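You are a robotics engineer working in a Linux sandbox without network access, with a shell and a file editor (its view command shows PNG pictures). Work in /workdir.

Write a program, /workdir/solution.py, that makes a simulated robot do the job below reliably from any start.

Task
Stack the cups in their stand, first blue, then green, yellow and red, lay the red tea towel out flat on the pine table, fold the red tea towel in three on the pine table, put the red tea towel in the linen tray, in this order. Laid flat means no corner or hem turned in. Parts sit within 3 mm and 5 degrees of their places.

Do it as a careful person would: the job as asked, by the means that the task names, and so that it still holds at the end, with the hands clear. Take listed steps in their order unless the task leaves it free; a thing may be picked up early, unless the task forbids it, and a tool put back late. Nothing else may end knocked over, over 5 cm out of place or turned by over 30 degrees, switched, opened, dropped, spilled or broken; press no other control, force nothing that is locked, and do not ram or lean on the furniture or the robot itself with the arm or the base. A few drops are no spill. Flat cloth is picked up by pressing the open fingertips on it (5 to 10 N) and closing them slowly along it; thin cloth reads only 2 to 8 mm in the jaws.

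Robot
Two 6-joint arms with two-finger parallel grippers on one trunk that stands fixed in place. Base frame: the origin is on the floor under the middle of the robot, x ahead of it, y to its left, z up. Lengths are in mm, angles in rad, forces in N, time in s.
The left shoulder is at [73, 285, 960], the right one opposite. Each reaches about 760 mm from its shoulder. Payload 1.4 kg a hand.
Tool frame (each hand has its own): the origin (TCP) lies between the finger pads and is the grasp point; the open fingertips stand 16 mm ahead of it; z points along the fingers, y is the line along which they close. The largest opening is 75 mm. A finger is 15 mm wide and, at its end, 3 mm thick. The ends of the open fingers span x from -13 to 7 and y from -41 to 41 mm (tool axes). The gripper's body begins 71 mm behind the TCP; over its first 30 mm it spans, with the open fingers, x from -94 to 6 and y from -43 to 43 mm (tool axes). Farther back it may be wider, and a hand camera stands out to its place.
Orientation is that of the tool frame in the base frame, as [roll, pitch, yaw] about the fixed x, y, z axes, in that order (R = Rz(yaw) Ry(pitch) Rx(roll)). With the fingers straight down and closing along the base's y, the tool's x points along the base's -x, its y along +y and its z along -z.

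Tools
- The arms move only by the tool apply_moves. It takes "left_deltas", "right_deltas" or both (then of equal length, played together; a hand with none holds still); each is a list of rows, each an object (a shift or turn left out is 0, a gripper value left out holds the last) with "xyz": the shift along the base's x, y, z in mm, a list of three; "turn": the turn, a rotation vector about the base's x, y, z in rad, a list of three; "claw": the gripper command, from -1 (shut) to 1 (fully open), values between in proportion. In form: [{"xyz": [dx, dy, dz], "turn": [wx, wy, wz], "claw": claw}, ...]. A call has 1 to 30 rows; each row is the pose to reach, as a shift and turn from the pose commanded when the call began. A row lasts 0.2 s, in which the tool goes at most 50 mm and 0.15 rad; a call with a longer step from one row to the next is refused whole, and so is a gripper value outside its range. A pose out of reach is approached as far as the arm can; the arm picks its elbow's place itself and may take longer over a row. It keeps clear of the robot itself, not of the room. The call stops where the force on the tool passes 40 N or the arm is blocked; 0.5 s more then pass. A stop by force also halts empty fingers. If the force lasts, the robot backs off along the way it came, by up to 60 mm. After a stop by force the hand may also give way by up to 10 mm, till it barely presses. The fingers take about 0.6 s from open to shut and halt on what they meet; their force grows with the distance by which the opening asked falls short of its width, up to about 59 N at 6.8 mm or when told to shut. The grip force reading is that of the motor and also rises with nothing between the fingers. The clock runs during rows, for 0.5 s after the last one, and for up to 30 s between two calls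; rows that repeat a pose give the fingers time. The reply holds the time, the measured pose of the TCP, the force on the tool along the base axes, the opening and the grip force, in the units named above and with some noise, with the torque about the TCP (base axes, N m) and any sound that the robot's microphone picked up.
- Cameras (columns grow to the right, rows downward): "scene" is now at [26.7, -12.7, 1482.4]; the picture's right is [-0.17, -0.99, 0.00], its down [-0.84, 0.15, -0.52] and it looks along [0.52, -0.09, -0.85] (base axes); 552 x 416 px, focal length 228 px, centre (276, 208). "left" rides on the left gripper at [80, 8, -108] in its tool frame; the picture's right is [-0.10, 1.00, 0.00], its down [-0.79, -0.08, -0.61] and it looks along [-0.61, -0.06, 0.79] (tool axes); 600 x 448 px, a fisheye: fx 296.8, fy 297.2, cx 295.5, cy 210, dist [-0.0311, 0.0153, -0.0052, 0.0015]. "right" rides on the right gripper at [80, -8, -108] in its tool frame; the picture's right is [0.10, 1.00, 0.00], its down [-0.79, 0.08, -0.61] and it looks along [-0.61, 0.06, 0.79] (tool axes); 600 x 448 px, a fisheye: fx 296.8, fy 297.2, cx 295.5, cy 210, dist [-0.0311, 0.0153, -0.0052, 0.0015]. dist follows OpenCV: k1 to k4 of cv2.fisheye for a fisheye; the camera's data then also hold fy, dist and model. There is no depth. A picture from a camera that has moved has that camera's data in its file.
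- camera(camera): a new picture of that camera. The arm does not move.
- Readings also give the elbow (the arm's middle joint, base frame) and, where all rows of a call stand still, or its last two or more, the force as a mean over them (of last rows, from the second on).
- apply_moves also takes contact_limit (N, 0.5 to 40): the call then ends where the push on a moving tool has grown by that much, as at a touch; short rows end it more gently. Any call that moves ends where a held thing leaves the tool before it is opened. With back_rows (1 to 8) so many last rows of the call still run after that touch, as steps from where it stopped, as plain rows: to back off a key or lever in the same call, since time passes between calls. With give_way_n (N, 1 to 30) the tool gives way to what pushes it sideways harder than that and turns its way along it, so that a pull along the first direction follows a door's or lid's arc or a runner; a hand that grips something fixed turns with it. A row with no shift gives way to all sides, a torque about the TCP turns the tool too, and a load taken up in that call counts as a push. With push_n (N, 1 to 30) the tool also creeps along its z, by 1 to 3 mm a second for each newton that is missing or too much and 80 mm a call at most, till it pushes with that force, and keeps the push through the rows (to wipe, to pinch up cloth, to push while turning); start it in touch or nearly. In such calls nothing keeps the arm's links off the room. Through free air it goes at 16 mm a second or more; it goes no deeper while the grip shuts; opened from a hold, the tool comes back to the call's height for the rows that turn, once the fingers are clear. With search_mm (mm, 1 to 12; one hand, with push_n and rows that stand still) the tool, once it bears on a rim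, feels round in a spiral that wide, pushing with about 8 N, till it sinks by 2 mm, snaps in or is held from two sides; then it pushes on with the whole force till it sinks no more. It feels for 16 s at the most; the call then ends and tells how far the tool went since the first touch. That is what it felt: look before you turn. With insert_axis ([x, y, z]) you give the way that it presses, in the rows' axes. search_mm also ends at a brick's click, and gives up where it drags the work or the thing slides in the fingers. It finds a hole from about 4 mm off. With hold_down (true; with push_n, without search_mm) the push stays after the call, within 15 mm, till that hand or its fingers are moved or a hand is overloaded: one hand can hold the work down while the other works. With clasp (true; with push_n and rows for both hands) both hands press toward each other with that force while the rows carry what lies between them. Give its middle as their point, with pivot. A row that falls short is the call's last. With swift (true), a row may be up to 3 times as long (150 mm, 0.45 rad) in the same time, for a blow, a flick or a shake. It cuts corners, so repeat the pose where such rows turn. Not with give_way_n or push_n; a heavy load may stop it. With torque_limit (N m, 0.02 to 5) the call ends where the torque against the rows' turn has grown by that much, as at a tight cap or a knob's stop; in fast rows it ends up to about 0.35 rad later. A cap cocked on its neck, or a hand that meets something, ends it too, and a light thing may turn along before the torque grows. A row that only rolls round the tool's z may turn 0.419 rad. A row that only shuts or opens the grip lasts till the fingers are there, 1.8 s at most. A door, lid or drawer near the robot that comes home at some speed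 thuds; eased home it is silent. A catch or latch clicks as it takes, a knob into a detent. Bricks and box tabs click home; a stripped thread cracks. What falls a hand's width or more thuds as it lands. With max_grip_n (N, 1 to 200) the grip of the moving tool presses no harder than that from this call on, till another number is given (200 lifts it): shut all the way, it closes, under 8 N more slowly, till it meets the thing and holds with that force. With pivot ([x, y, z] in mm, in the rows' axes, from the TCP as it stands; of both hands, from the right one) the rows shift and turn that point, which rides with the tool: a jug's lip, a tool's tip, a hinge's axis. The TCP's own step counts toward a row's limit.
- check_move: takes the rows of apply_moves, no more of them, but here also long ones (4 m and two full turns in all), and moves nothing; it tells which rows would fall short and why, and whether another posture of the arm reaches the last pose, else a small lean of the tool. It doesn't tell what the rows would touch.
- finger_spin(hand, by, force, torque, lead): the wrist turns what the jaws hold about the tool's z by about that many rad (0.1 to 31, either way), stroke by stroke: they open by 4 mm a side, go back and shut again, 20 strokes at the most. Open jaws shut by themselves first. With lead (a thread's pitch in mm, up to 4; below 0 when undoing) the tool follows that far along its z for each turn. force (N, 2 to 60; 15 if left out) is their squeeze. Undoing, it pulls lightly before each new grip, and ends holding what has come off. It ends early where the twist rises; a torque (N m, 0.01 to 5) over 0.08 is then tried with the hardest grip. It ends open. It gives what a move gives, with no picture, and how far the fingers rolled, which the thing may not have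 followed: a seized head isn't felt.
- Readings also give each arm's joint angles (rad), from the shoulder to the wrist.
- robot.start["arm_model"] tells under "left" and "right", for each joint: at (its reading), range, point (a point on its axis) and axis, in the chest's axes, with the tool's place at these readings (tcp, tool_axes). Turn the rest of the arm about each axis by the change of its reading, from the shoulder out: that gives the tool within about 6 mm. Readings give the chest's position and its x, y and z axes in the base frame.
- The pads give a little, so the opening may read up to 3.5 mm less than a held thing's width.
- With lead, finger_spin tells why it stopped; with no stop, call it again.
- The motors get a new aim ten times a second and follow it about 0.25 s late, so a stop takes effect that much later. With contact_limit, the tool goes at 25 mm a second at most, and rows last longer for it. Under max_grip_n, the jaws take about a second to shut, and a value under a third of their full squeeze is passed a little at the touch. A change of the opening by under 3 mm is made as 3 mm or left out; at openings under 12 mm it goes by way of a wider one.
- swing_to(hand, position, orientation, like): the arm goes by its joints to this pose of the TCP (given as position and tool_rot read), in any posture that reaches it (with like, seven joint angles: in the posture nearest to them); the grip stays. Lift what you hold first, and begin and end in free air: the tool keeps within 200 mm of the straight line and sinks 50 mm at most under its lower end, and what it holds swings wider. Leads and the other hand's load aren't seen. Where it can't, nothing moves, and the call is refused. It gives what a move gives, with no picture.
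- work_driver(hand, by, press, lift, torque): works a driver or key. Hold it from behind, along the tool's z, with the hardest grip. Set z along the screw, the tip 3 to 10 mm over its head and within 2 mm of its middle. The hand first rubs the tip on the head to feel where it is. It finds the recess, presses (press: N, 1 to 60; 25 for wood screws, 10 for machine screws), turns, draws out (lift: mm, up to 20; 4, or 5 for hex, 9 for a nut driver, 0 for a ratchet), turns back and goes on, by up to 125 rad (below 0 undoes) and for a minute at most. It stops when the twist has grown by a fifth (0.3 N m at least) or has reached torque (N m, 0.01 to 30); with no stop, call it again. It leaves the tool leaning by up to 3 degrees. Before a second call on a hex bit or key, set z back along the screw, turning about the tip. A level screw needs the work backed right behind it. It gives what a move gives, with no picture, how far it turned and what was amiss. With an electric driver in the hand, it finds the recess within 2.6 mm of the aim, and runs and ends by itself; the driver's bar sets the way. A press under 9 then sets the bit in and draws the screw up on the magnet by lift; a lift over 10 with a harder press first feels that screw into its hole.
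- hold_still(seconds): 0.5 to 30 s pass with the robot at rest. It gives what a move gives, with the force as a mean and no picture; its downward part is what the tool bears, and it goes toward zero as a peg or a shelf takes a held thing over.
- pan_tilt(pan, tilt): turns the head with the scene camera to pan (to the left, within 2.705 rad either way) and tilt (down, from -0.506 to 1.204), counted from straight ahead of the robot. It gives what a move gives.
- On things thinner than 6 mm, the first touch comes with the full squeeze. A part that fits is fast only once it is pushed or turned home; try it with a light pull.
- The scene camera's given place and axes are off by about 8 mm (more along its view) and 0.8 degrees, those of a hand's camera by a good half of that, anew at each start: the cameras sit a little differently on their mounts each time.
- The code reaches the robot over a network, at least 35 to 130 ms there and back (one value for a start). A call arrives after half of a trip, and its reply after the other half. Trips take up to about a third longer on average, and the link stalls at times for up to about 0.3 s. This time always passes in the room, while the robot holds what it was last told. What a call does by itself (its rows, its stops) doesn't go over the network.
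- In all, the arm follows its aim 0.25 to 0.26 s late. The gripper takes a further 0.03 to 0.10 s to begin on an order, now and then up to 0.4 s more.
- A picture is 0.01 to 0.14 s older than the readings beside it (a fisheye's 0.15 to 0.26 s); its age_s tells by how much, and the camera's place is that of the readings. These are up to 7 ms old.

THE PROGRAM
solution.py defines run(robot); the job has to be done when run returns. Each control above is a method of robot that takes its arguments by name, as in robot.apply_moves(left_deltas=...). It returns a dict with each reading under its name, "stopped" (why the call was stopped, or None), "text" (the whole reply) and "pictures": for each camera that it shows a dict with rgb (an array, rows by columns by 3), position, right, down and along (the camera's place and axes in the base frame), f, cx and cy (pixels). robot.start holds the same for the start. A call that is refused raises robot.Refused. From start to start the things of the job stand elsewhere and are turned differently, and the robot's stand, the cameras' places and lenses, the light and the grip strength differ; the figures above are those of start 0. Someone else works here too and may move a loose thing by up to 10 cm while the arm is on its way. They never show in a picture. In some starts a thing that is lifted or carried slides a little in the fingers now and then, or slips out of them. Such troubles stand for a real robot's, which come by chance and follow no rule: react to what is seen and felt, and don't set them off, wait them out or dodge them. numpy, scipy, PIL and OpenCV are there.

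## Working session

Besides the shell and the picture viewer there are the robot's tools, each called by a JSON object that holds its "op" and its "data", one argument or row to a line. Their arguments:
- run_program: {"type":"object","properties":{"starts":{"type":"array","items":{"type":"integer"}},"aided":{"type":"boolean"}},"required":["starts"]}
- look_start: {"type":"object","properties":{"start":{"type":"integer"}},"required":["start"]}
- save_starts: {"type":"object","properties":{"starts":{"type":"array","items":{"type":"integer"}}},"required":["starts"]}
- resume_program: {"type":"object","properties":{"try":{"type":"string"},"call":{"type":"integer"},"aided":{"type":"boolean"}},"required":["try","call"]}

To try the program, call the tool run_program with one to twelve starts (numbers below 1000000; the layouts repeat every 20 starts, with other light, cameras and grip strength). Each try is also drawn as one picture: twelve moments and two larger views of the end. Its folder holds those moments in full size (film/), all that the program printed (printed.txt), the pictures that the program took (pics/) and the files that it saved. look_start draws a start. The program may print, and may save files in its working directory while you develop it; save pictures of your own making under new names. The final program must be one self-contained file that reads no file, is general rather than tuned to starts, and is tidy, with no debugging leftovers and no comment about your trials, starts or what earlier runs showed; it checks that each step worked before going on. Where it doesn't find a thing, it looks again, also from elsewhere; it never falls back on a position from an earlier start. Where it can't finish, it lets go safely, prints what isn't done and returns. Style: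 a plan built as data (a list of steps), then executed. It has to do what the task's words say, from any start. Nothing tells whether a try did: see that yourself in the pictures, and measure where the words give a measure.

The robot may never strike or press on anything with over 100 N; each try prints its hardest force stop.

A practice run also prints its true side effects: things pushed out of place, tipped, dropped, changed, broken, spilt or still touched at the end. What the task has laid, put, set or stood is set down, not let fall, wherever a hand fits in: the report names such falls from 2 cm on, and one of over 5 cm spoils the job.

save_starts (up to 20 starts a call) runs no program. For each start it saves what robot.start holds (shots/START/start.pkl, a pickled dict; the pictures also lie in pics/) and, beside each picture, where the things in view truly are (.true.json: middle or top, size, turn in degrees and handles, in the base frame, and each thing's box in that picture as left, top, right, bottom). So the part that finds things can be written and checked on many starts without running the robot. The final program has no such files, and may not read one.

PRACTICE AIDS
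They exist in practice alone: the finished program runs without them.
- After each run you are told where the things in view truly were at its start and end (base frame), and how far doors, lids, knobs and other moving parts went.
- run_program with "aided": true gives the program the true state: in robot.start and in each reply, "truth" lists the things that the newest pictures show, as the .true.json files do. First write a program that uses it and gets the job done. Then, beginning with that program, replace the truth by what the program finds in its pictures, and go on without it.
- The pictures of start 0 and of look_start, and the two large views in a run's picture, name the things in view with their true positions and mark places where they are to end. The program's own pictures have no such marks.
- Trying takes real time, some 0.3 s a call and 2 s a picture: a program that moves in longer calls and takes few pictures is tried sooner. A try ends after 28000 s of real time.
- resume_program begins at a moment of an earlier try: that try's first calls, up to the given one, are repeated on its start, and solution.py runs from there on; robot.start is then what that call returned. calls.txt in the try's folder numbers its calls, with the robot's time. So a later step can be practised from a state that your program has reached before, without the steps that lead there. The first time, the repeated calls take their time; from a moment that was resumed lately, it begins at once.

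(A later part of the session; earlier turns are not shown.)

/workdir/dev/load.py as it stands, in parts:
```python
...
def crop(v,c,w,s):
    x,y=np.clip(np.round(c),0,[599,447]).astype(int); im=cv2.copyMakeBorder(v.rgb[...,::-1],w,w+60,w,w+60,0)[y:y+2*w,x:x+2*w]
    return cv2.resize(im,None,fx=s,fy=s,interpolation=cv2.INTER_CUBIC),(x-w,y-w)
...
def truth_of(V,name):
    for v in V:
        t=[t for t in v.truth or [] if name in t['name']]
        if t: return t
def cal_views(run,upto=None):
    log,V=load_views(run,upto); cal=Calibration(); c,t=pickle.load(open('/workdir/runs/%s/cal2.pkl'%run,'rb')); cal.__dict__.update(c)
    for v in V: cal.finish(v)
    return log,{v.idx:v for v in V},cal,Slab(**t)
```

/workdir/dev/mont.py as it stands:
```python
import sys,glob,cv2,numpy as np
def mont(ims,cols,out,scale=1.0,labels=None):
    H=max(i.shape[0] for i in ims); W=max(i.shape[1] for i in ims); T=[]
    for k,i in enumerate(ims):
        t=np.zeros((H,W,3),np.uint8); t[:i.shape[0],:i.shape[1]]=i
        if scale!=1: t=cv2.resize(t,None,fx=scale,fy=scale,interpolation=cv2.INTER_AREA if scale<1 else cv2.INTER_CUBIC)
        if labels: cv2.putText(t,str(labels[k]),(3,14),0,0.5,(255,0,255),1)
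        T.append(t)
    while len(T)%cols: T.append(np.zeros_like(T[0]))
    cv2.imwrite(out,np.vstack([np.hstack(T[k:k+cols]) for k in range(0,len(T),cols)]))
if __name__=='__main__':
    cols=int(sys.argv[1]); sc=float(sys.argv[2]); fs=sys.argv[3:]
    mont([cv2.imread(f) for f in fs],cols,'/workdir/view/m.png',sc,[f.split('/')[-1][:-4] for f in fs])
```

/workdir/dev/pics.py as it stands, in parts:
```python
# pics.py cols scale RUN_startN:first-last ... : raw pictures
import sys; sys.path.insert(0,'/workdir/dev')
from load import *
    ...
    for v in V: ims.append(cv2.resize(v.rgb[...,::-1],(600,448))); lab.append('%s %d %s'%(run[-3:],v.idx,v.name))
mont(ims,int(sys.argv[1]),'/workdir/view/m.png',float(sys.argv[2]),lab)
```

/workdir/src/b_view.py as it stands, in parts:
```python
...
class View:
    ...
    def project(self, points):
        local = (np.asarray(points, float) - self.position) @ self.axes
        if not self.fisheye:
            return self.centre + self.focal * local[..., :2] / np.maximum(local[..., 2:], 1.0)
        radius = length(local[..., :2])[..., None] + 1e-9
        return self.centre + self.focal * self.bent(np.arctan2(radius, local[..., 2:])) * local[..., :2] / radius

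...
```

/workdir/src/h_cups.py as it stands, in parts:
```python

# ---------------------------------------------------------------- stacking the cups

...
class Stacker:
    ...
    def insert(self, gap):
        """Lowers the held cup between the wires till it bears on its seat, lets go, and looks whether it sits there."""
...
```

```bash
cd /workdir; head -60 runs/039_start146/trace.txt | cut -c1-220
```

```text
29 26s AGREE 0.99 0.86 0.87
29 26s cup_at blue [ 505.  -446.9  740. ] 0.65 [0.56, 0.73, 0.76, 0.82, 0.82]
29 26s cup_at blue [ 505.  -446.9  740. ] 0.85 [0.79, 0.92, 0.94, 0.98, 1.0]
29 26s cup_at blue [ 505.  -446.9  740. ] 0.59 [0.54, 0.55, 0.64, 0.66, 0.98]
29 26s cup_at blue [ 505.  -446.9  740. ] 0.52 [0.4, 0.47, 0.56, 0.64, 0.98]
29 26s cup_at blue [ 505.  -446.9  740. ] 0.76 [0.67, 0.68, 0.73, 0.9, 0.96]
29 26s cup_at blue [ 505.  -446.9  740. ] 0.76 [0.71, 0.71, 0.79, 0.83, 0.87]
29 26s cup_at blue [ 505.  -446.9  740. ] 0.67 [0.6, 0.68, 0.69, 0.77, 0.83]
29 26s cup_at blue [ 505.  -446.9  740. ] 0.85 [0.83, 0.84, 0.9, 0.94]
29 26s cup_at blue [ 505.  -446.9  740. ] 0.85 [0.83, 0.92, 0.94, 0.98]
29 26s cup_at blue [ 505.  -446.9  740. ] 0.67 [0.54, 0.67, 0.79, 0.98]
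29 26s cup_at blue [ 505.  -446.9  740. ] 0.67 [0.6, 0.63, 0.64, 0.71, 0.79]
29 26s cup_at blue [ 505.  -446.9  740. ] 0.58 [0.53, 0.57, 0.61, 0.66, 0.79]
29 26s cup_at blue [ 505.  -446.9  740. ] 0.46 [0.29, 0.4, 0.54, 0.59, 0.79]
29 26s cup_at blue [ 505.  -446.9  740. ] 0.65 [0.63, 0.63, 0.65, 0.73, 0.8]
29 26s cup_at green [ 476.8 -187.   740. ] 0.93 [0.95, 0.97, 0.97, 0.98, 0.98, 0.98, 0.98, 0.99]
29 26s cup_at yellow [ 356.8 -255.1  740. ] 0.93 [0.84, 0.91, 0.95, 0.96, 0.97, 0.98, 0.98, 0.99]
29 26s cup_at red [ 321.  -463.1  740. ] 0.97 [0.97, 0.98, 0.98, 0.99, 0.99, 1.0, 1.0]
29 26s stand_at [ 648.8 -269.8  740. ] [ 655.8 -270.4  738.1] y0 t0.0 m0.96 [ 653.1 -269.2  736.5] y-0 t0.0 m0.96 [ 660.1 -268.4  739.1] y-0 t0.0 m0.94 [ 655.5 -269.1  737.7] y-0 t0.0 m0.96 [ 654.8 -272.9  738.9] y0 t0.0
29 26s fill blue [0.0, 0.0, 0.01, 0.0, 0.0, 0.0, 0.0, 0.0, 0.0, 0.0, 0.0, 0.0, 0.0, 0.0]
29 26s found blue [ 521.2 -452.4  789.5] y-28 t176.8 m0.85 False
29 26s found green [ 477.5 -187.6  740.5] y-96 t1.9 m0.93 True
29 26s found yellow [ 355.8 -254.1  740.6] y12 t1.9 m0.93 True
29 26s found red [ 321.2 -458.5  747.8] y-48 t1.1 m0.97 True
29 26s STOCK [ 655.5 -269.2  738.1] y66 t0.0 m0.96 []
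29 26s DONE find the things on the table
30 26s fill blue [0.74]
30 26s fill green [0.87]
30 26s fill yellow [0.87]
30 26s fill red [0.96]
30 26s standspots [[  -6.7   -0.6    1.9] [-210.6  -57.8    1.9] [-321.6  -69.9    1.9]]
30 26s ADVANCE blue 1 ['green']
32 61s see green [ 477.5 -187.6  740.5] y-96 t1.9 m0.93 [ 476.4 -189.2  742.4] y-96 t2.5 m0.84 True
34 65s shut 53.1 [ 1.2  0.5 32.5]
36 71s down 53.1 [-4.6 -2.   0.2]
39 74s see green [ 527.7 -107.9  740. ] y-158 t0.0 m0.93 [ 524.5 -111.9  746.3] y-158 t2.2 m0.83 True
41 79s fill blue [0.75]
41 79s fill green [0.64]
41 79s fill yellow [0.87]
41 79s fill red [0.95]
41 79s standspots [[  -6.7   -0.6    1.9] [-210.6  -57.8    1.9] [-321.6  -69.9    1.9]]
41 79s ADVANCE blue 1 []
43 84s see blue [ 521.2 -452.4  789.5] y-28 t176.8 m0.85 [ 517.  -445.   796.5] y-22 t171.1 m0.96 False
45 88s see blue [ 517.  -445.   796.5] y-22 t171.1 m0.96 [ 517.3 -447.   800.1] y-19 t167.1 m0.92 False
47 93s see blue [ 517.3 -447.   800.1] y-19 t167.1 m0.92 [ 517.7 -445.   800.5] y-19 t168.1 m0.88 False
50 102s see blue [ 517.7 -445.   800.5] y-19 t168.1 m0.88 [ 519.6 -444.7  798.8] y-170 t172.4 m0.98 True
53 109s fill blue [0.68]
53 109s fill green [0.64]
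53 109s fill yellow [0.87]
53 109s fill red [0.95]
53 109s standspots [[  -6.7   -0.6    1.9] [-210.6  -57.8    1.9] [-321.6  -69.9    1.9]]
53 109s ADVANCE blue 1 []
55 116s see blue [ 519.6 -444.7  798.8] y-170 t172.4 m0.98 [ 516.4 -448.1  799.7] y-170 t171.5 m0.75 True
57 120s shut 53.1 [ 3.3 -2.1 19.9]
60 130s down 53.1 [2.5 0.3 1.7]
82 155s cup_at blue [ 553.  -414.9  740. ] 0.54 [0.53, 0.57, 0.78]
82 155s cup_at blue [ 553.  -414.9  740. ] 0.86 [0.85, 0.85, 0.98]
82 155s cup_at blue [ 553.  -414.9  740. ] 0.89 [0.98, 1.0, 1.0]
82 155s cup_at blue [ 553.  -414.9  740. ] 0.51 [0.56, 0.58, 0.69]
82 155s cup_at blue [ 553.  -414.9  740. ] 0.69 [0.6, 0.71, 0.81]
```

```bash
cd /workdir; grep -n "^class Body" -A175 src/d_things.py | sed -n 1,60p; grep -n "^class Cup" -A150 src/d_things.py
```

```text
42:class Body:
43-    """A cup or the stand: the middle of its foot and its axes. A cup's x points to its handle,
44-    the stand's x to a gap between two wires. match is the share of its outline that was seen."""
45-    position: np.ndarray
46-    axes: np.ndarray = field(default_factory=lambda: np.eye(3))
47-    match: float = 0.0
48-
49-    def world(self, points):
50-        return self.position + np.asarray(points, float) @ self.axes.T
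51-
52-    def local(self, points):
53-        return (points - self.position) @ self.axes
54-
55-    @property
56-    def yaw(self):
57-        return bearing(self.axes[:, 0])
58-
59-    @property
60-    def tilt(self):
61-        return float(np.arccos(np.clip(self.axes[2, 2], -1, 1)))
62-
63-    @property
64-    def toppled(self):
65-        return self.tilt > deg(45)
66-
67-
68-@dataclass
69-class Cup(Body):
70-    """votes holds, for each of HANDLE_TURNS about the cup's axis, the evidence that the handle is there."""
71-    votes: np.ndarray = field(default_factory=lambda: np.zeros(len(HANDLE_TURNS)))
72-
73-    @property
74-    def lying(self):
75-        return self.toppled and self.tilt < deg(135)
76-
77-    def voted(self, scores):
78-        """The cup turned to its handle, with new evidence added to the faded old. The handle of a
79-        lying cup is of no account, for it rests on the table."""
80-        if self.lying:
81-            return self
82-        votes = self.votes / max(self.votes.max() / 0.6, 1) + ndimage.gaussian_filter1d(scores, 1.5, mode="wrap")
83-        best = votes.argmax()
84-        return replace(self, axes=self.axes @ rot_z(HANDLE_TURNS[best]), votes=np.roll(votes, -best))
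85-
86-    @property
87-    def sure(self):
88-        return self.lying or self.votes[0] - self.votes[np.abs(wrap(HANDLE_TURNS)) > deg(30)].max() > 0.15
89-
90-
91-def upright(cup):
92-    return replace(cup, position=cup.world(CUP_MIDDLE) - CUP_MIDDLE, axes=rot_z(cup.yaw))
93-
94-
95-@derived
96-def colour_score(view, colour):
97-    """Per pixel, from 0 to 1: how much it looks like the glaze of that cup."""
98-    target = np.array(CUP_CHROMA[colour]) - NEUTRAL_CHROMA
99-    along, across = np.moveaxis((view.chroma - NEUTRAL_CHROMA) @ np.array([target, [target[1], -target[0]]]).T, 2, 0)
100-    return ramp((along - np.abs(across)) / (target @ target), 0.1, 0.7)
101-
69:class Cup(Body):
70-    """votes holds, for each of HANDLE_TURNS about the cup's axis, the evidence that the handle is there."""
71-    votes: np.ndarray = field(default_factory=lambda: np.zeros(len(HANDLE_TURNS)))
72-
73-    @property
74-    def lying(self):
75-        return self.toppled and self.tilt < deg(135)
76-
77-    def voted(self, scores):
78-        """The cup turned to its handle, with new evidence added to the faded old. The handle of a
79-        lying cup is of no account, for it rests on the table."""
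80-        if self.lying:
81-            return self
82-        votes = self.votes / max(self.votes.max() / 0.6, 1) + ndimage.gaussian_filter1d(scores, 1.5, mode="wrap")
83-        best = votes.argmax()
84-        return replace(self, axes=self.axes @ rot_z(HANDLE_TURNS[best]), votes=np.roll(votes, -best))
85-
86-    @property
87-    def sure(self):
88-        return self.lying or self.votes[0] - self.votes[np.abs(wrap(HANDLE_TURNS)) > deg(30)].max() > 0.15
89-
90-
91-def upright(cup):
92-    return replace(cup, position=cup.world(CUP_MIDDLE) - CUP_MIDDLE, axes=rot_z(cup.yaw))
93-
94-
95-@derived
96-def colour_score(view, colour):
97-    """Per pixel, from 0 to 1: how much it looks like the glaze of that cup."""
98-    target = np.array(CUP_CHROMA[colour]) - NEUTRAL_CHROMA
99-    along, across = np.moveaxis((view.chroma - NEUTRAL_CHROMA) @ np.array([target, [target[1], -target[0]]]).T, 2, 0)
100-    return ramp((along - np.abs(across)) / (target @ target), 0.1, 0.7)
101-
102-
103-def redness(view):
104-    return view.chroma[..., 0] - view.chroma[..., 1]
105-
106-
107-@derived
108-def greyness(view):
109-    """Per pixel, 1 on grey things and 0 on the pine top or anything more colourful."""
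110-    grid = Slab(np.array([500.0, 0.0]), 0.0, np.array([200.0, 450.0]), TABLE_Z).grid(12.0)
111-    strength = length(view.chroma - [0.03, 0.06]).astype(np.float32)
112-    seen = view.look(strength, grid[view.sees(grid)])
113-    wood = np.clip(np.median(seen), 0.2, 0.45) if len(seen) > 50 else 0.37
114-    return 1 - ramp(strength / wood, 0.3, 0.95)
115-
116-
117-def plan_of(views, image_of, grid, heights):
118-    """Plan view of the table: at each cell the least score over the heights, averaged over the views."""
119-    total, weight = 0, 1e-3
120-    for view in views:
121-        layers = [np.dstack([grid[..., :2], np.full(grid.shape[:2], z)]) for z in heights]
122-        seen = np.all([view.sees(layer) for layer in layers], 0) * unit(view.position - grid)[..., 2] ** 2
123-        total = total + seen * np.min([view.look(image_of(view), layer) for layer in layers], 0)
124-        weight = weight + seen
125-    return total / weight, weight > 0.05
126-
127-
128-def find_spots(plan, grid, inner, gap, outer):
129-    """Up to three cells where a disc of high scores stands out from the ring round it, the clearest first."""
130-    step = length(grid[1, 0] - grid[0, 0])
131-    span = np.arange(-int(outer / step), int(outer / step) + 1) * step
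132-    radius = np.hypot(*np.meshgrid(span, span))
133-    disc, ring = radius <= inner, (radius >= gap) & (radius <= outer)
134-    contrast = cv2.filter2D(plan.astype(np.float32), -1, (disc / disc.sum() - ring / ring.sum()).astype(np.float32))
135-    peaks = (contrast > 0.15) & (contrast == ndimage.maximum_filter(contrast, len(span) // 2))
136-    return grid[peaks][np.argsort(-contrast[peaks])][:3]
137-
138-
139-def outline(view, points, count):
140-    """Evenly spaced world points on the outline of a convex body, their pixels and outward normals."""
141-    pixels = view.project(points)
142-    order = cv2.convexHull(pixels.astype(np.float32), returnPoints=False).ravel()
143-    order = np.r_[order, order[0]]
144-    sides = np.diff(pixels[order], axis=0)
145-    way = np.r_[0, np.cumsum(length(sides))]
146-    spots = (np.arange(count) + 0.5) * way[-1] / count
147-    found = np.array([np.interp(spots, way, points[order, k]) for k in range(3)]).T
148-    tangents = unit(sides[np.searchsorted(way, spots) - 1])
149-    return found, view.project(found), np.c_[tangents[:, 1], -tangents[:, 0]]
150-
151-
152-def probe(pixels, normals, reach):
153-    offsets = np.arange(-reach, reach + 0.1, 0.25)
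154-    return offsets, pixels[:, None] + offsets[:, None] * normals[:, None]
155-
156-
157-def outline_marks(view, image, clear, points, reach, least=0.25, count=72):
158-    """Where the image drops across a convex body's outline: world points, pixels found, normals."""
159-    found, pixels, normals = outline(view, points, count)
160-    offsets, probes = probe(pixels, normals, reach)
161-    width = (1.2 + reach / 8) * normals[:, None]
162-    drop = sample(image, probes - width) - sample(image, probes + width)
163-    drop *= (sample(clear, probes - width) > 0.99) * (sample(clear, probes + width) > 0.99)
164-    offset, strength = strongest_step(drop, offsets)
165-    keep = (strength > least) & (sample(clear, pixels) > 0.99)
166-    return found[keep], (pixels + offset[:, None] * normals)[keep], normals[keep], (sample(clear, pixels) > 0.99).sum()
167-
168-
169-def fit_body(prior, spread, views, marks_of, reaches=(7.0, 4.0, 2.0, 1.5), pivot=None):
170-    """Moves a body till its model agrees with the marks found in the views.
171-
172-    spread holds the prior's uncertainty along and about the body's own axes; reaches are in mm."""
173-    pivot = np.zeros(3) if pivot is None else pivot
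174-
175-    def moved(scaled):
176-        change = scaled * spread
177-        turn = rot(change[3:])
178-        return Body(prior.world(change[:3] + pivot - turn @ pivot), prior.axes @ turn)
179-
180-    def misses(scaled, marks):
181-        body = moved(scaled)
182-        return np.concatenate([((v.project(body.world(points)) - pixels) * normals).sum(1)
183-                               for v, (points, pixels, normals) in zip(views, marks)])
184-
185-    def residuals(scaled, marks, scale):
186-        miss = misses(scaled, marks)
187-        return np.r_[scaled, 0.7 * np.sign(miss) * np.sqrt(np.log1p((miss / scale) ** 2))]
188-
189-    scaled = np.zeros(6)
190-    for reach in reaches:
191-        body, marks, possible = moved(scaled), [], 0
192-        for view in views:
193-            size = view.focal[0] / length(body.position - view.position)
194-            points, pixels, normals, count = marks_of(view, body, max(2.0, reach * size))
195-            marks.append((body.local(points), pixels, normals))
196-            possible += count
197-        scaled = least_squares(residuals, scaled, args=(marks, max(0.7, reach / 3)), max_nfev=8).x
198-    body = moved(scaled)
199-    body.match = float((np.abs(misses(scaled, marks)) < max(1.5, 1.2 * size)).sum() / max(possible, 30))
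200-    return body
201-
202-
203-@derived
204-def likeness(view, colour):
205-    """Per pixel, rising towards the colour of that cup; its steps show on any background."""
206-    return -length(view.chroma - CUP_CHROMA[colour])
207-
208-
209-def cup_marks(colour):
210-    """Marks on a cup's outline and on the edge of its shaded inside."""
211-    def marks(view, cup, reach):
212-        outer = outline_marks(view, likeness(view, colour), view.clear, cup.world(CUP_BODY), reach, 0.1, 48)
213-        if unit(view.position - cup.world(CUP_HEIGHT * UP)) @ cup.axes[:, 2] < 0.15:
214-            return outer
215-        inner = outline_marks(view, -view.light, view.clear, cup.world(CUP_MOUTH), min(reach, 5.0), 0.1)
216-        return [np.vstack(pair) for pair in zip(outer[:3], inner[:3])] + [outer[3] + inner[3]]
217-    return marks
218-
219-
```

```bash
cd /workdir; cat dev/pics.py; ls runs/039_start146 | head -20; python3 - <<'EOF'
import sys; sys.path.insert(0,'/workdir/dev')
from load import *
log,V,cal,table=cal_views('039_start146',set(range(0,51)))
print([ (t['centre'],t['tilt'],t['yaw']) for t in truth_of(list(V.values()),'stacking')])
ims=[]
for i,v in V.items():
    c=v.project(np.array([502.,-448,769]))
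    if v.fisheye and v.name=='right' and 20<c[0]<580 and 20<c[1]<430:
        im,o=crop(v,c,70,2); cv2.putText(im,str(i),(5,20),0,0.6,(0,255,255),2); ims.append(im)
ims=ims[:12]; ims+= [ims[0]*0]*(-len(ims)%4)
cv2.imwrite('view/m.png',np.vstack([np.hstack(ims[k:k+4]) for k in range(0,len(ims),4)]))
EOF
```

```text
# pics.py cols scale RUN_startN:first-last ... : raw pictures
import sys; sys.path.insert(0,'/workdir/dev')
from load import *
ims=[];lab=[]
for a in sys.argv[3:]:
    run,calls=a.split(':'); S=set()
    for c in calls.split(','):
        c=[int(x) for x in c.split('-')]; S|=set(range(c[0],c[-1]+1))
    log,V=load_views(run,S)
    for v in V: ims.append(cv2.resize(v.rgb[...,::-1],(600,448))); lab.append('%s %d %s'%(run[-3:],v.idx,v.name))
mont(ims,int(sys.argv[1]),'/workdir/view/m.png',float(sys.argv[2]),lab)
cal2.pkl
calls.txt
film
film.png
log.pk2
pics
printed.txt
solution.py
states.pkl
t032_see.jpg
t039_see.jpg
t043_see.jpg
t045_see.jpg
t047_see.jpg
t050_see.jpg
t055_see.jpg
trace.txt
[([502.0, -448.0, 769.0], 12, -170.0), ([476.0, -196.0, 763.0], 0, -94.0), ([365.0, -250.0, 763.0], 0, 12.0), ([327.0, -461.0, 771.0], 0, -47.0)]
```

View /workdir/view/m.png

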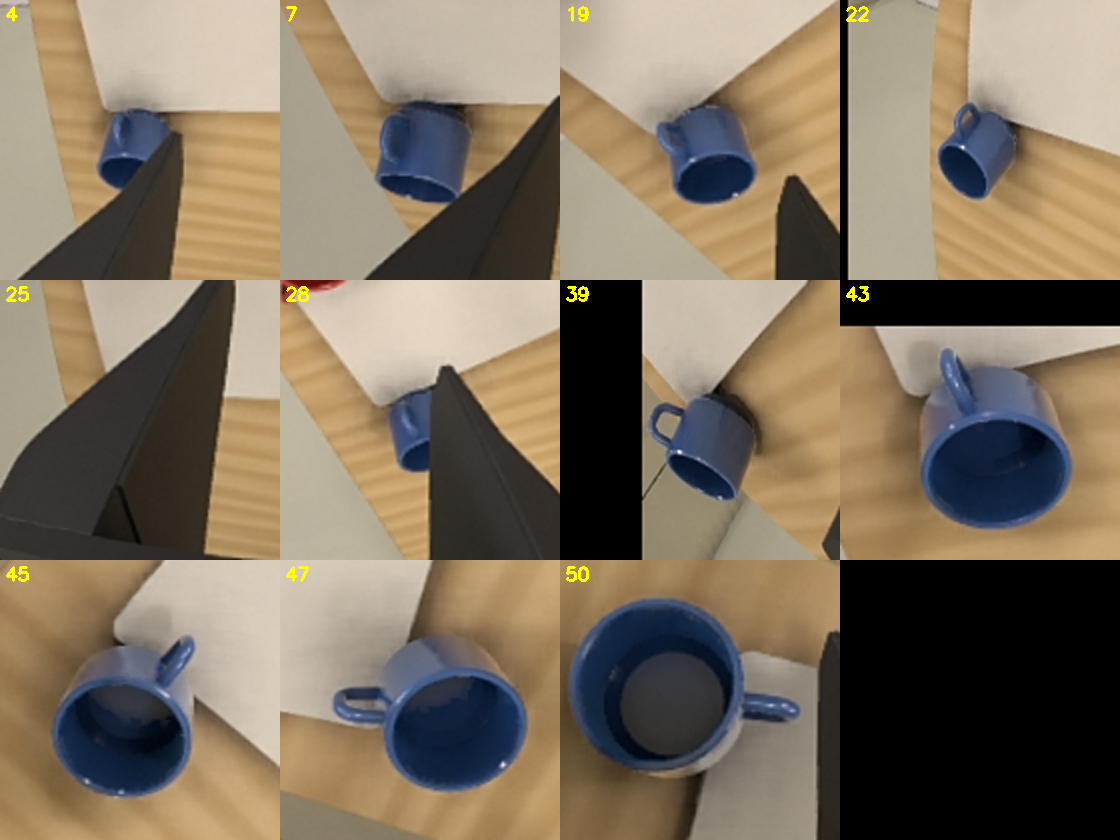

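```bash
cd /workdir; sed -n 220,345p src/d_things.py
```

```text
def shift_to_mouth(cup, colour, view, doubt):
    """The cup moved level to where its mouth fits the picture best."""
    span = np.arange(-doubt, doubt + 0.1, 1.0)
    shifts = np.dstack(np.meshgrid(span, span, 0.0)).reshape(-1, 1, 3)

    def on_ring(image, radius):
        return view.look(image, cup.world(rings(((radius, CUP_HEIGHT),), 32)) + shifts)

    glaze, like = colour_score(view, colour), likeness(view, colour)
    step = np.clip(on_ring(view.light, 25.5) - on_ring(view.light, 21.5), -0.1, 0.3)
    step += 0.5 * np.clip(on_ring(like, 25.0) - on_ring(like, 30.0), -0.1, 0.3) + 0.2 * on_ring(glaze, 21.5)
    best = (step * on_ring(view.clear, 25.0)).mean(1).argmax()
    return Body(cup.position + shifts[best, 0], cup.axes)


def handle_scores(cup, view):
    """For each turn of the cup, how well its handle would lie on a thin strip in the picture:
    one of the wall's colour beside the cup, or one of any shade in front of it."""
    size = view.focal[0] / length(cup.position - view.position)
    line = np.array([HANDLE_LINE[1:-1] @ rot_z(turn).T for turn in HANDLE_TURNS])
    points = cup.world(line).reshape(-1, 3)
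    tangents = unit(np.gradient(line, axis=1) @ cup.axes.T).reshape(-1, 3)
    pixels, normals = view.normals(points, np.stack([tangents, tangents], 1))
    image = blur(view.features(), 0.3 + 0.5 * size)
    body = view.cover(cup.world(CUP_BODY))
    wall = body & ~view.cover(cup.world(CUP_MOUTH), 2)
    glaze = np.median(image[wall if wall.sum() > 20 else body], 0)
    middle, left, right = (sample(image, pixels + side * (1.3 * HANDLE_TUBE * size + 1.5) * normals) for side in (0, 1, -1))
    ridge, way = middle - (left + right) / 2, glaze - (left + right) / 2
    beside = ((ridge * unit(way)).sum(1) - 0.3 * np.abs(((left - right) * unit(way)).sum(1))) / np.maximum(length(way), 0.25)
    before = 10 * length(ridge) - 3 * length(left - right)
    is_beside = sample(view.clear * ~view.cover(cup.world(CUP_BODY), int(1 + size)), pixels)
    is_before = sample(view.clear * ndimage.binary_erosion(wall, np.ones((3, 3))), pixels)
    is_before *= cup.local(points)[:, :2] @ cup.local(view.position)[:2] > 0
    scores = is_beside * (np.clip(beside, 0, 0.7) - 0.17) + 0.5 * is_before * (np.clip(before, 0, 0.7) - 0.25)
    return scores.reshape(line.shape[:2]).mean(1) * min(size, 2.0)


def fit_cup(cup, colour, view, doubt, tilt=0.06):
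    """A cup's pose in one view, searched round the given one; its turn is kept."""
    if cup.toppled:
        upward = np.abs(cup.axes[2])
        spread = np.r_[8 - 5 * upward, (0.05 + 0.2 * upward) * [1, 1, 1e-3]]
        return fit_body(cup, spread, [view], cup_marks(colour), (12.0, 6.0, 3.0, 1.5), CUP_MIDDLE)
    cup = shift_to_mouth(cup, colour, view, doubt)
    spread = np.r_[4.0, 4.0, 3.0, tilt, tilt, 1e-4]
    return fit_body(cup, spread, [view], cup_marks(colour), (3.0, 2.0, 1.5), CUP_HEIGHT * UP)


def fit_side(cup, colour, view):
    """A cup's pose in a close view from the side, where its shaded wall may show little of its colour."""
    image = view.features()
    like = -length(image - np.median(image[view.cover(cup.world(CUP_BODY)) & (view.clear > 0)], 0)).astype(np.float32)

    def marks(view, body, reach):
        return outline_marks(view, like, view.clear, body.world(CUP_BODY), reach, 0.1, 48)

    fit = fit_cup(cup, colour, view, 0.0, 0.04)
    if fit.match > 0.55:
        return fit
    return fit_body(cup, np.r_[2.0, 4.0, 3.0, 0.04, 0.04, 1e-4], [view], marks, (5.0, 3.0, 2.0, 1.5), CUP_HEIGHT * UP)


def cup_in_stance(stance, spot, colour, views):
    """How well the hands' views show a cup in that stance near a spot, the nearest views counting most."""
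    rough = Body(at_height(spot, TABLE_Z + CUP_RADIUS) - stance @ CUP_MIDDLE, stance)
    views = [view for view in views if view.fisheye and view.sees(rough.world(CUP_BODY)).mean() > 0.8]
    fits = [fit_cup(rough, colour, view, 14.0) for view in views]
    weights = np.array([(300 / length(view.position - rough.position)) ** 4 for view in views])
    matches = np.array([fit.match for fit in fits])
    match = weights @ matches / (weights.sum() + 0.05)
    trace("cup_at", colour, spot, match, np.sort(matches).round(2).tolist())
    if match < 0.6:
        return Cup(rough.position, stance)
    weights *= matches > 0.5
    mouth = np.average([fit.world(CUP_HEIGHT * UP) for fit in fits], 0, weights)
    axis = unit(np.average([fit.axes[:, 2] for fit in fits], 0, weights))
    cup = Cup(mouth - CUP_HEIGHT * axis, rot(np.cross(stance[:, 2], axis)) @ stance, match)
    return cup.voted(sum(handle_scores(fit, view) for view, fit in zip(views, fits) if fit.match > 0.5))


def cup_at(spot, colour, views):
    """The cup near a spot, upright if it looks so, else in the stance that fits best; or None."""
    cup = cup_in_stance(np.eye(3), spot, colour, views)
    if cup.match < 0.8:
        toppled = max((cup_in_stance(stance, spot, colour, views) for stance in TOPPLED_STANCES), key=lambda cup: cup.match)
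        cup = toppled if toppled.match > max(cup.match + 0.1, 0.8) else cup
    return cup if cup.match else None


def cup_spots(colour, views, table, height=0.0):
    """Where a cup may be whose foot is so high above the table."""
    grid = table.grid(4.0, -30.0)
    plan, _ = plan_of(views, lambda view: colour_score(view, colour), grid, TABLE_Z + height + np.array([36, 48]))
    return find_spots(plan, grid, 24, 38, 52)


def find_cup(colour, views, table):
    """A cup anywhere on the table, if need be only as a spot of its colour; or None."""
    spots = cup_spots(colour, views, table)
    return first(cup_at(spot, colour, views) for spot in spots) or first(Cup(spot + 3 * UP) for spot in spots)


def shows_cup(views, colour, place, least=0.6):
    """Whether the mouth of a cup at that place has its colour, in those views that take it in."""
    mouth = place + rings(((14, CUP_HEIGHT), (21, CUP_HEIGHT)), 12)
    fills = [view.look(colour_score(view, colour), mouth[view.sees(mouth)]).mean()
             for view in views if view.sees(mouth).mean() > 0.3]
    trace("fill", colour, [round(float(f), 2) for f in fills])
    return bool(np.median(fills) > least) if fills else None


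def seat_height(storey):
    return STAND_FLOOR + CUP_PITCH * storey


def shows_walls(views, colours, place):
    """Whether there is a tinge of these colours, one above the other, on a pile at that place."""
    def tinge(view, storey, colour):
        toward = CUP_RADIUS * unit(level(view.position - place))
        wall = [place + toward @ rot_z(turn) + (seat_height(storey) + z) * UP
                for turn, z in product((-0.5, 0, 0.5), (6, 16, 26, 36, 46))]
        return np.percentile(view.look(colour_score(view, colour), np.array(wall)), 80)

    trace("tinge", place, [round(float(max(tinge(view, *cup) for view in views)), 2) for cup in enumerate(colours)])
    return all(max(tinge(view, *cup) for view in views) > 0.1 for cup in enumerate(colours))
```

```bash
cd /workdir; grep -vE "cup_at|fill|standspots|stand_at|tinge" runs/039_start146/trace.txt | sed -n 20,44p | cut -c1-200; echo; for s in 143 148; do echo == $s; grep -vE "cup_at|fill|standspots|stand_at|tinge|found|STOCK" runs/039_start$s/trace.txt | grep -B3 -E "SLIP.*(cup|stand)" | cut -c1-200; done
```

```text
57 120s shut 53.1 [ 3.3 -2.1 19.9]
60 130s down 53.1 [2.5 0.3 1.7]
82 155s found blue [ 541.2 -413.   765.2] y-24 t90.8 m0.91 True
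82 155s found green [ 523.5 -111.8  740.3] y-154 t2.0 m0.92 True
82 155s found yellow [ 357.  -254.   739.5] y12 t2.2 m0.93 True
82 155s found red [ 320.9 -458.6  748. ] y-48 t1.2 m0.95 True
82 155s STOCK [ 655.5 -269.2  738.1] y66 t0.0 m0.96 []
83 155s ADVANCE blue 1 []
84 155s SURVEY 0.21 [202.3 194.7] 334.01 84.03 lane 80.0 TRUE 0.23 top 808 [[442,134,741],[408,-15,741],[466,-57,771],[538,122,741]] sides [153  78 195  97]
88 172s pressed pos [470.8  37.7 764.1] err [-1.3  0.4  1.2] rot [ 0.   0.3 -0. ] F [-1.8  0.6  5.2] open 50.2
89 174s pinched pos [474.   37.6 763.1] err [1.9 0.3 0.2] rot [-0.1 -0.3  0.3] F [-1.6  1.6  5. ] open 4.3
90 175s PINCH left 50.0 3.0 False roll 1 lean 6 elbow 1.05 4.3
116 220s found blue [ 541.1 -413.4  765.1] y-24 t90.9 m0.91 True
116 220s found green [ 522.5 -112.3  740.8] y-154 t2.0 m0.91 True
116 220s found yellow [ 356.4 -253.8  739.9] y12 t2.3 m0.93 True
116 220s found red [ 320.9 -458.1  747.8] y-48 t1.3 m0.95 True
116 220s STOCK [ 655.5 -269.2  738.1] y66 t0.0 m0.96 []
117 220s ADVANCE blue 1 []
118 220s SURVEY 0.16 [182.9 153.8] 372.83 88.67 lane 80.0 TRUE 0.17 top 827 [[391,96,742],[477,66,741],[509,59,764],[507,158,741]] sides [ 91  40 102 132]
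122 237s pressed pos [462.4 130.6 766.7] err [ 0.2 -1.4  4.7] rot [-0.1  0.1 -0.1] F [-0.7 -0.5  6.6] open 50.2
123 238s pinched pos [464.2 133.9 767.5] err [2.  1.8 5.5] rot [ 1.  -0.3 -0.3] F [ 1.6 -0.7  8. ] open 8.2
124 240s PINCH left 50.0 3.0 False roll 10 lean 1 elbow 1.16 6.9
150 275s found blue [ 541.3 -413.6  765.2] y-24 t90.9 m0.91 True
150 275s found green [ 522.8 -112.4  740.7] y-154 t1.9 m0.92 True
150 275s found yellow [ 356.4 -254.   739.7] y12 t2.3 m0.94 True

== 143
29 26s DONE find the things on the table
30 26s ADVANCE blue 2 ['yellow']
32 62s see yellow [ 394.4 -285.9  744.6] y80 t0.9 m0.92 [ 391.6 -298.   745. ] y80 t2.3 m0.12 True
32 62s SLIP the yellow cup is not where it was
--
129 240s ADVANCE yellow 2 []
131 246s see yellow [ 525.  -354.8  742.9] y173 t0.0 m0.88 [ 530.2 -356.6  740.5] y173 t2.2 m0.99 True
133 248s see yellow [ 531.  -356.7  740.5] y173 t0.0 m0.99 [ 535.  -356.9  741.2] y173 t2.8 m0.53 True
133 248s SLIP the yellow cup is not where it was
156 275s ADVANCE yellow 2 []
158 284s see yellow [ 528.2 -355.   738. ] y172 t3.1 m0.94 [ 532.7 -356.5  739. ] y172 t2.0 m0.98 True
160 286s see yellow [ 533.5 -356.6  739. ] y172 t0.0 m0.98 [ 536.7 -356.7  741. ] y172 t1.8 m0.50 True
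160 286s SLIP the yellow cup is not where it was
183 312s ADVANCE yellow 2 []
185 322s see yellow [ 528.2 -355.7  738. ] y172 t3.3 m0.93 [ 534.  -356.9  738.9] y172 t1.5 m0.93 True
187 324s see yellow [ 534.6 -356.8  738.9] y172 t0.0 m0.93 [ 537.2 -358.2  741.3] y172 t1.7 m0.53 True
187 324s SLIP the yellow cup is not where it was
210 350s ADVANCE yellow 2 []
212 359s see yellow [ 527.9 -355.3  738.1] y172 t3.4 m0.94 [ 533.7 -356.8  738.3] y172 t1.4 m0.96 True
214 362s see yellow [ 534.2 -356.8  738.3] y172 t0.0 m0.96 [ 536.8 -359.7  741.1] y172 t2.1 m0.47 True
214 362s SLIP the yellow cup is not where it was
== 148
29 27s DONE find the things on the table
30 27s ADVANCE blue 2 []
32 61s see blue [ 524.8 -508.4  743.6] y152 t2.1 m0.92 [ 530.5 -507.3  746.7] y162 t4.0 m0.50 True
32 61s SLIP the blue cup is not where it was
53 85s ADVANCE blue 2 []
55 98s see blue [ 523.2 -508.3  743.4] y152 t2.0 m0.87 [ 520.9 -502.2  754.8] y162 t1.1 m0.86 True
57 103s see blue [ 521.3 -502.6  754.8] y162 t0.0 m0.86 [ 528.1 -510.9  753.7] y162 t6.4 m0.26 True
57 103s SLIP the blue cup is not where it was
78 127s ADVANCE blue 2 []
80 139s see blue [ 523.4 -508.6  743.3] y152 t2.0 m0.86 [ 534.6 -508.3  748. ] y162 t3.8 m0.49 False
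80 139s SLIP the blue cup is not where it was
--
125 225s held 0.94 [46.7 -0.  29.6] [-0.  -1.5  0. ] 1
125 225s both  [ 547.4 -330.6  907.1] y-180 t0.7 m0.94 [ 547.4 -330.6  907.1] y-180 t0.7 m0.94 [ 550.1 -329.6  739.8] y0 t0.0 m0.99 [ 549.7 -332.3  740. ] y176 t0.0 m0.39 [ 0.4  2.6 -0. ]
127 229s lower 123.0 [-15.2  -0.5  22.4] [-1.1 -0.1  3.5]
128 231s SLIP the blue cup does not go into the stand
--
212 400s ADVANCE green 2 []
214 406s see green [450.3  73.3 745.8] y-161 t0.0 m0.82 [451.8  72.4 742.8] y-161 t1.7 m0.97 True
216 408s see green [452.5  72.6 742.8] y-161 t0.0 m0.97 [453.1  70.6 742.2] y-161 t0.3 m0.03 True
216 408s SLIP the green cup is not where it was
```

```bash
cd /workdir; python3 - <<'EOF'
import sys; sys.path.insert(0,'/workdir/dev')
import cv2
from mont import mont
L=[(143,133),(143,214),(148,32),(148,57),(148,216),(149,174),(150,45),(150,68),(151,144)]
mont([cv2.imread('runs/039_start%d/t%03d_see.jpg'%x) for x in L],3,'view/m.png',0.6,['%d %d'%x for x in L])
EOF
for s in 149 150 151 142; do echo == $s; grep -vE "cup_at|fill|standspots|stand_at|tinge|found|STOCK" runs/039_start$s/trace.txt | grep -B2 -E "SLIP.*(cup|stand)" | cut -c1-230; done
```

```text
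== 149
172 333s see yellow [ 490.7 -337.   741.2] y175 t0.0 m0.82 [ 490.  -343.8  739.5] y175 t4.0 m0.67 True
174 335s see yellow [ 488.4 -343.6  739.4] y175 t0.0 m0.67 [ 488.2 -346.1  736.3] y175 t0.4 m0.47 True
174 335s SLIP the yellow cup is not where it was
--
199 371s see yellow [ 488.5 -343.3  743.5] y176 t0.8 m0.85 [ 488.2 -344.7  741.2] y176 t5.1 m0.68 True
201 373s see yellow [ 488.2 -344.7  741.2] y176 t5.1 m0.68 [ 491.  -345.1  739.4] y176 t6.9 m0.50 True
201 373s SLIP the yellow cup is not where it was
--
226 408s see yellow [ 488.7 -341.7  743.4] y176 t1.2 m0.84 [ 489.9 -343.3  740.4] y176 t5.4 m0.78 True
228 410s see yellow [ 489.9 -343.3  740.4] y176 t5.4 m0.78 [ 491.7 -344.7  739.4] y176 t6.4 m0.53 True
228 410s SLIP the yellow cup is not where it was
--
295 514s held 0.94 [46.9 -0.4 29.9] [0.1 0.9 0. ] 1
295 514s both  [ 534.4 -209.3  904.1] y-170 t2.6 m0.94 [ 534.4 -209.3  904.1] y-170 t2.6 m0.94 [ 542.7 -206.5  740. ] y10 t0.0 m0.00 [ 549.8 -203.9  740. ] y-170 t0.0 m0.40 [-7.5 -1.3  0. ]
295 514s SLIP the stand is not where it was
--
331 568s held 0.94 [45.  -0.4 31.5] [-0. -1.  0.] 1
331 568s both  [ 541.2 -211.4  906.3] y-170 t0.0 m0.94 [ 541.2 -211.4  906.3] y-170 t0.0 m0.94 [ 542.7 -206.5  740. ] y10 t0.0 m0.00 [ 550.3 -202.7  740. ] y-170 t0.0 m0.36 [-8.2 -2.4 -0. ]
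331 568s SLIP the stand is not where it was
--
367 623s held 0.94 [44.3 -0.6 32. ] [0.2 0.3 0. ] 1
367 623s both  [ 537.9 -211.1  903.5] y-170 t1.6 m0.94 [ 537.9 -211.1  903.5] y-170 t1.6 m0.94 [ 542.7 -206.5  740. ] y10 t0.0 m0.00 [ 548.  -203.6  740. ] y-170 t0.0 m0.37 [-5.8 -1.9 -0. ]
367 623s SLIP the stand is not where it was
--
404 680s held 0.94 [47.4  0.1 28.9] [ 0.1 -1.3 -0. ] 1
404 680s both  [ 543.1 -206.3  902. ] y-170 t0.5 m0.94 [ 543.1 -206.3  902. ] y-170 t0.5 m0.94 [ 544.4 -204.7  740. ] y10 t0.0 m0.00 [ 548.6 -204.8  740. ] y-170 t0.0 m0.41 [-4.1  0.8 -0. ]
404 680s SLIP the stand is not where it was
--
437 728s shut 5.2 [41.7 -0.  31.1]
440 734s held 0.94 [44.4 -0.4 30.9] [ 0.4 12.2  0. ] 2
440 734s SLIP the red cup has slipped in the fingers
--
542 896s see red [ 490.3 -337.5  742.1] y177 t0.0 m0.72 [ 491.  -342.6  739.9] y177 t5.7 m0.79 True
544 899s see red [ 491.  -342.6  739.9] y177 t5.7 m0.79 [ 491.7 -342.5  739.2] y177 t6.1 m0.47 True
544 899s SLIP the red cup is not where it was
--
580 956s see red [ 493.3 -337.2  742.4] y177 t0.0 m0.73 [ 496.9 -340.7  738.6] y177 t6.3 m0.84 True
582 958s see red [ 496.9 -340.7  738.6] y177 t6.3 m0.84 [ 497.4 -340.4  739.2] y177 t6.5 m0.47 True
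582 958s SLIP the red cup is not where it was
--
627 1028s held 0.97 [49.3  0.1 26.5] [-0.1 -0.2  0. ] 1
627 1028s both  [ 543.8 -204.2  902.1] y-170 t0.4 m0.97 [ 543.8 -204.2  902.1] y-170 t0.4 m0.97 [ 546.3 -204.1  740. ] y10 t0.0 m0.00 [ 546.9 -204.3  740. ] y-170 t0.0 m0.43 [-0.6  0.2 -0. ]
627 1028s SLIP the stand is not where it was
== 150
42 91s down 53.3 [-2.  -0.6  4. ]
45 94s see blue [ 533.2 -380.1  740. ] y-115 t0.0 m0.94 [ 537.8 -387.9  742.4] y-115 t3.5 m0.52 True
45 94s SLIP the blue cup is not where it was
66 118s ADVANCE blue 2 []
68 130s see blue [ 532.3 -387.9  742.6] y-112 t2.9 m0.94 [ 540.3 -396.9  742.6] y-112 t2.9 m0.00 True
68 130s SLIP the blue cup is not where it was
--
112 207s both  [ 607.8 -218.4  897.3] y-149 t0.4 m0.94 [ 607.8 -218.4  897.3] y-149 t0.4 m0.94 [ 609.9 -218.5  740. ] y31 t0.0 m0.00 [ 609.2 -220.3  740. ] y-149 t0.0 m0.57 [ 1.5  1.2 -0. ]
114 210s lower 123.0 [-1.6  1.2  8.9] [0.  0.8 0.8]
115 212s SLIP the blue cup does not go into the stand
== 151
142 290s see red [ 465.3 -145.9  745.2] y-134 t0.0 m0.83 [ 466.9 -147.9  744.4] y-134 t2.2 m1.00 True
144 293s see red [ 467.7 -147.5  744.4] y-134 t0.0 m1.00 [ 467.8 -146.4  745.6] y-134 t1.4 m0.40 True
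144 293s SLIP the red cup is not where it was
== 142
42 85s ADVANCE blue 2 []
44 89s see blue [ 322.7 -468.6  750.4] y126 t1.4 m0.92 [ 333.7 -475.7  751.1] y126 t3.9 m0.15 True
44 89s SLIP the blue cup is not where it was
--
127 233s lower 49.0 [-5.5  0.2  7.4] [-0.7 -0.6  1.8]
130 236s see green [ 519.3 -180.6  785. ] y-163 t0.0 m0.00 [ 518.6 -178.1  783.7] y-163 t0.7 m0.29 [ 0.  -2.5 -1.3]
131 238s SLIP the green cup is not seen on its seat
--
200 347s both  [ 524.7 -175.4  902.4] y-163 t0.6 m0.87 [ 524.7 -175.4  902.4] y-163 t0.6 m0.87 [ 524.6 -174.8  740. ] y17 t0.0 m0.00 [ 527.6 -176.5  740. ] y-163 t0.0 m0.33 [-2.4  2.5 -0. ]
204 352s lower 136.0 [-9.8  0.  10.7] [0.2 0.5 4.4]
205 354s SLIP the red cup does not go into the stand
```

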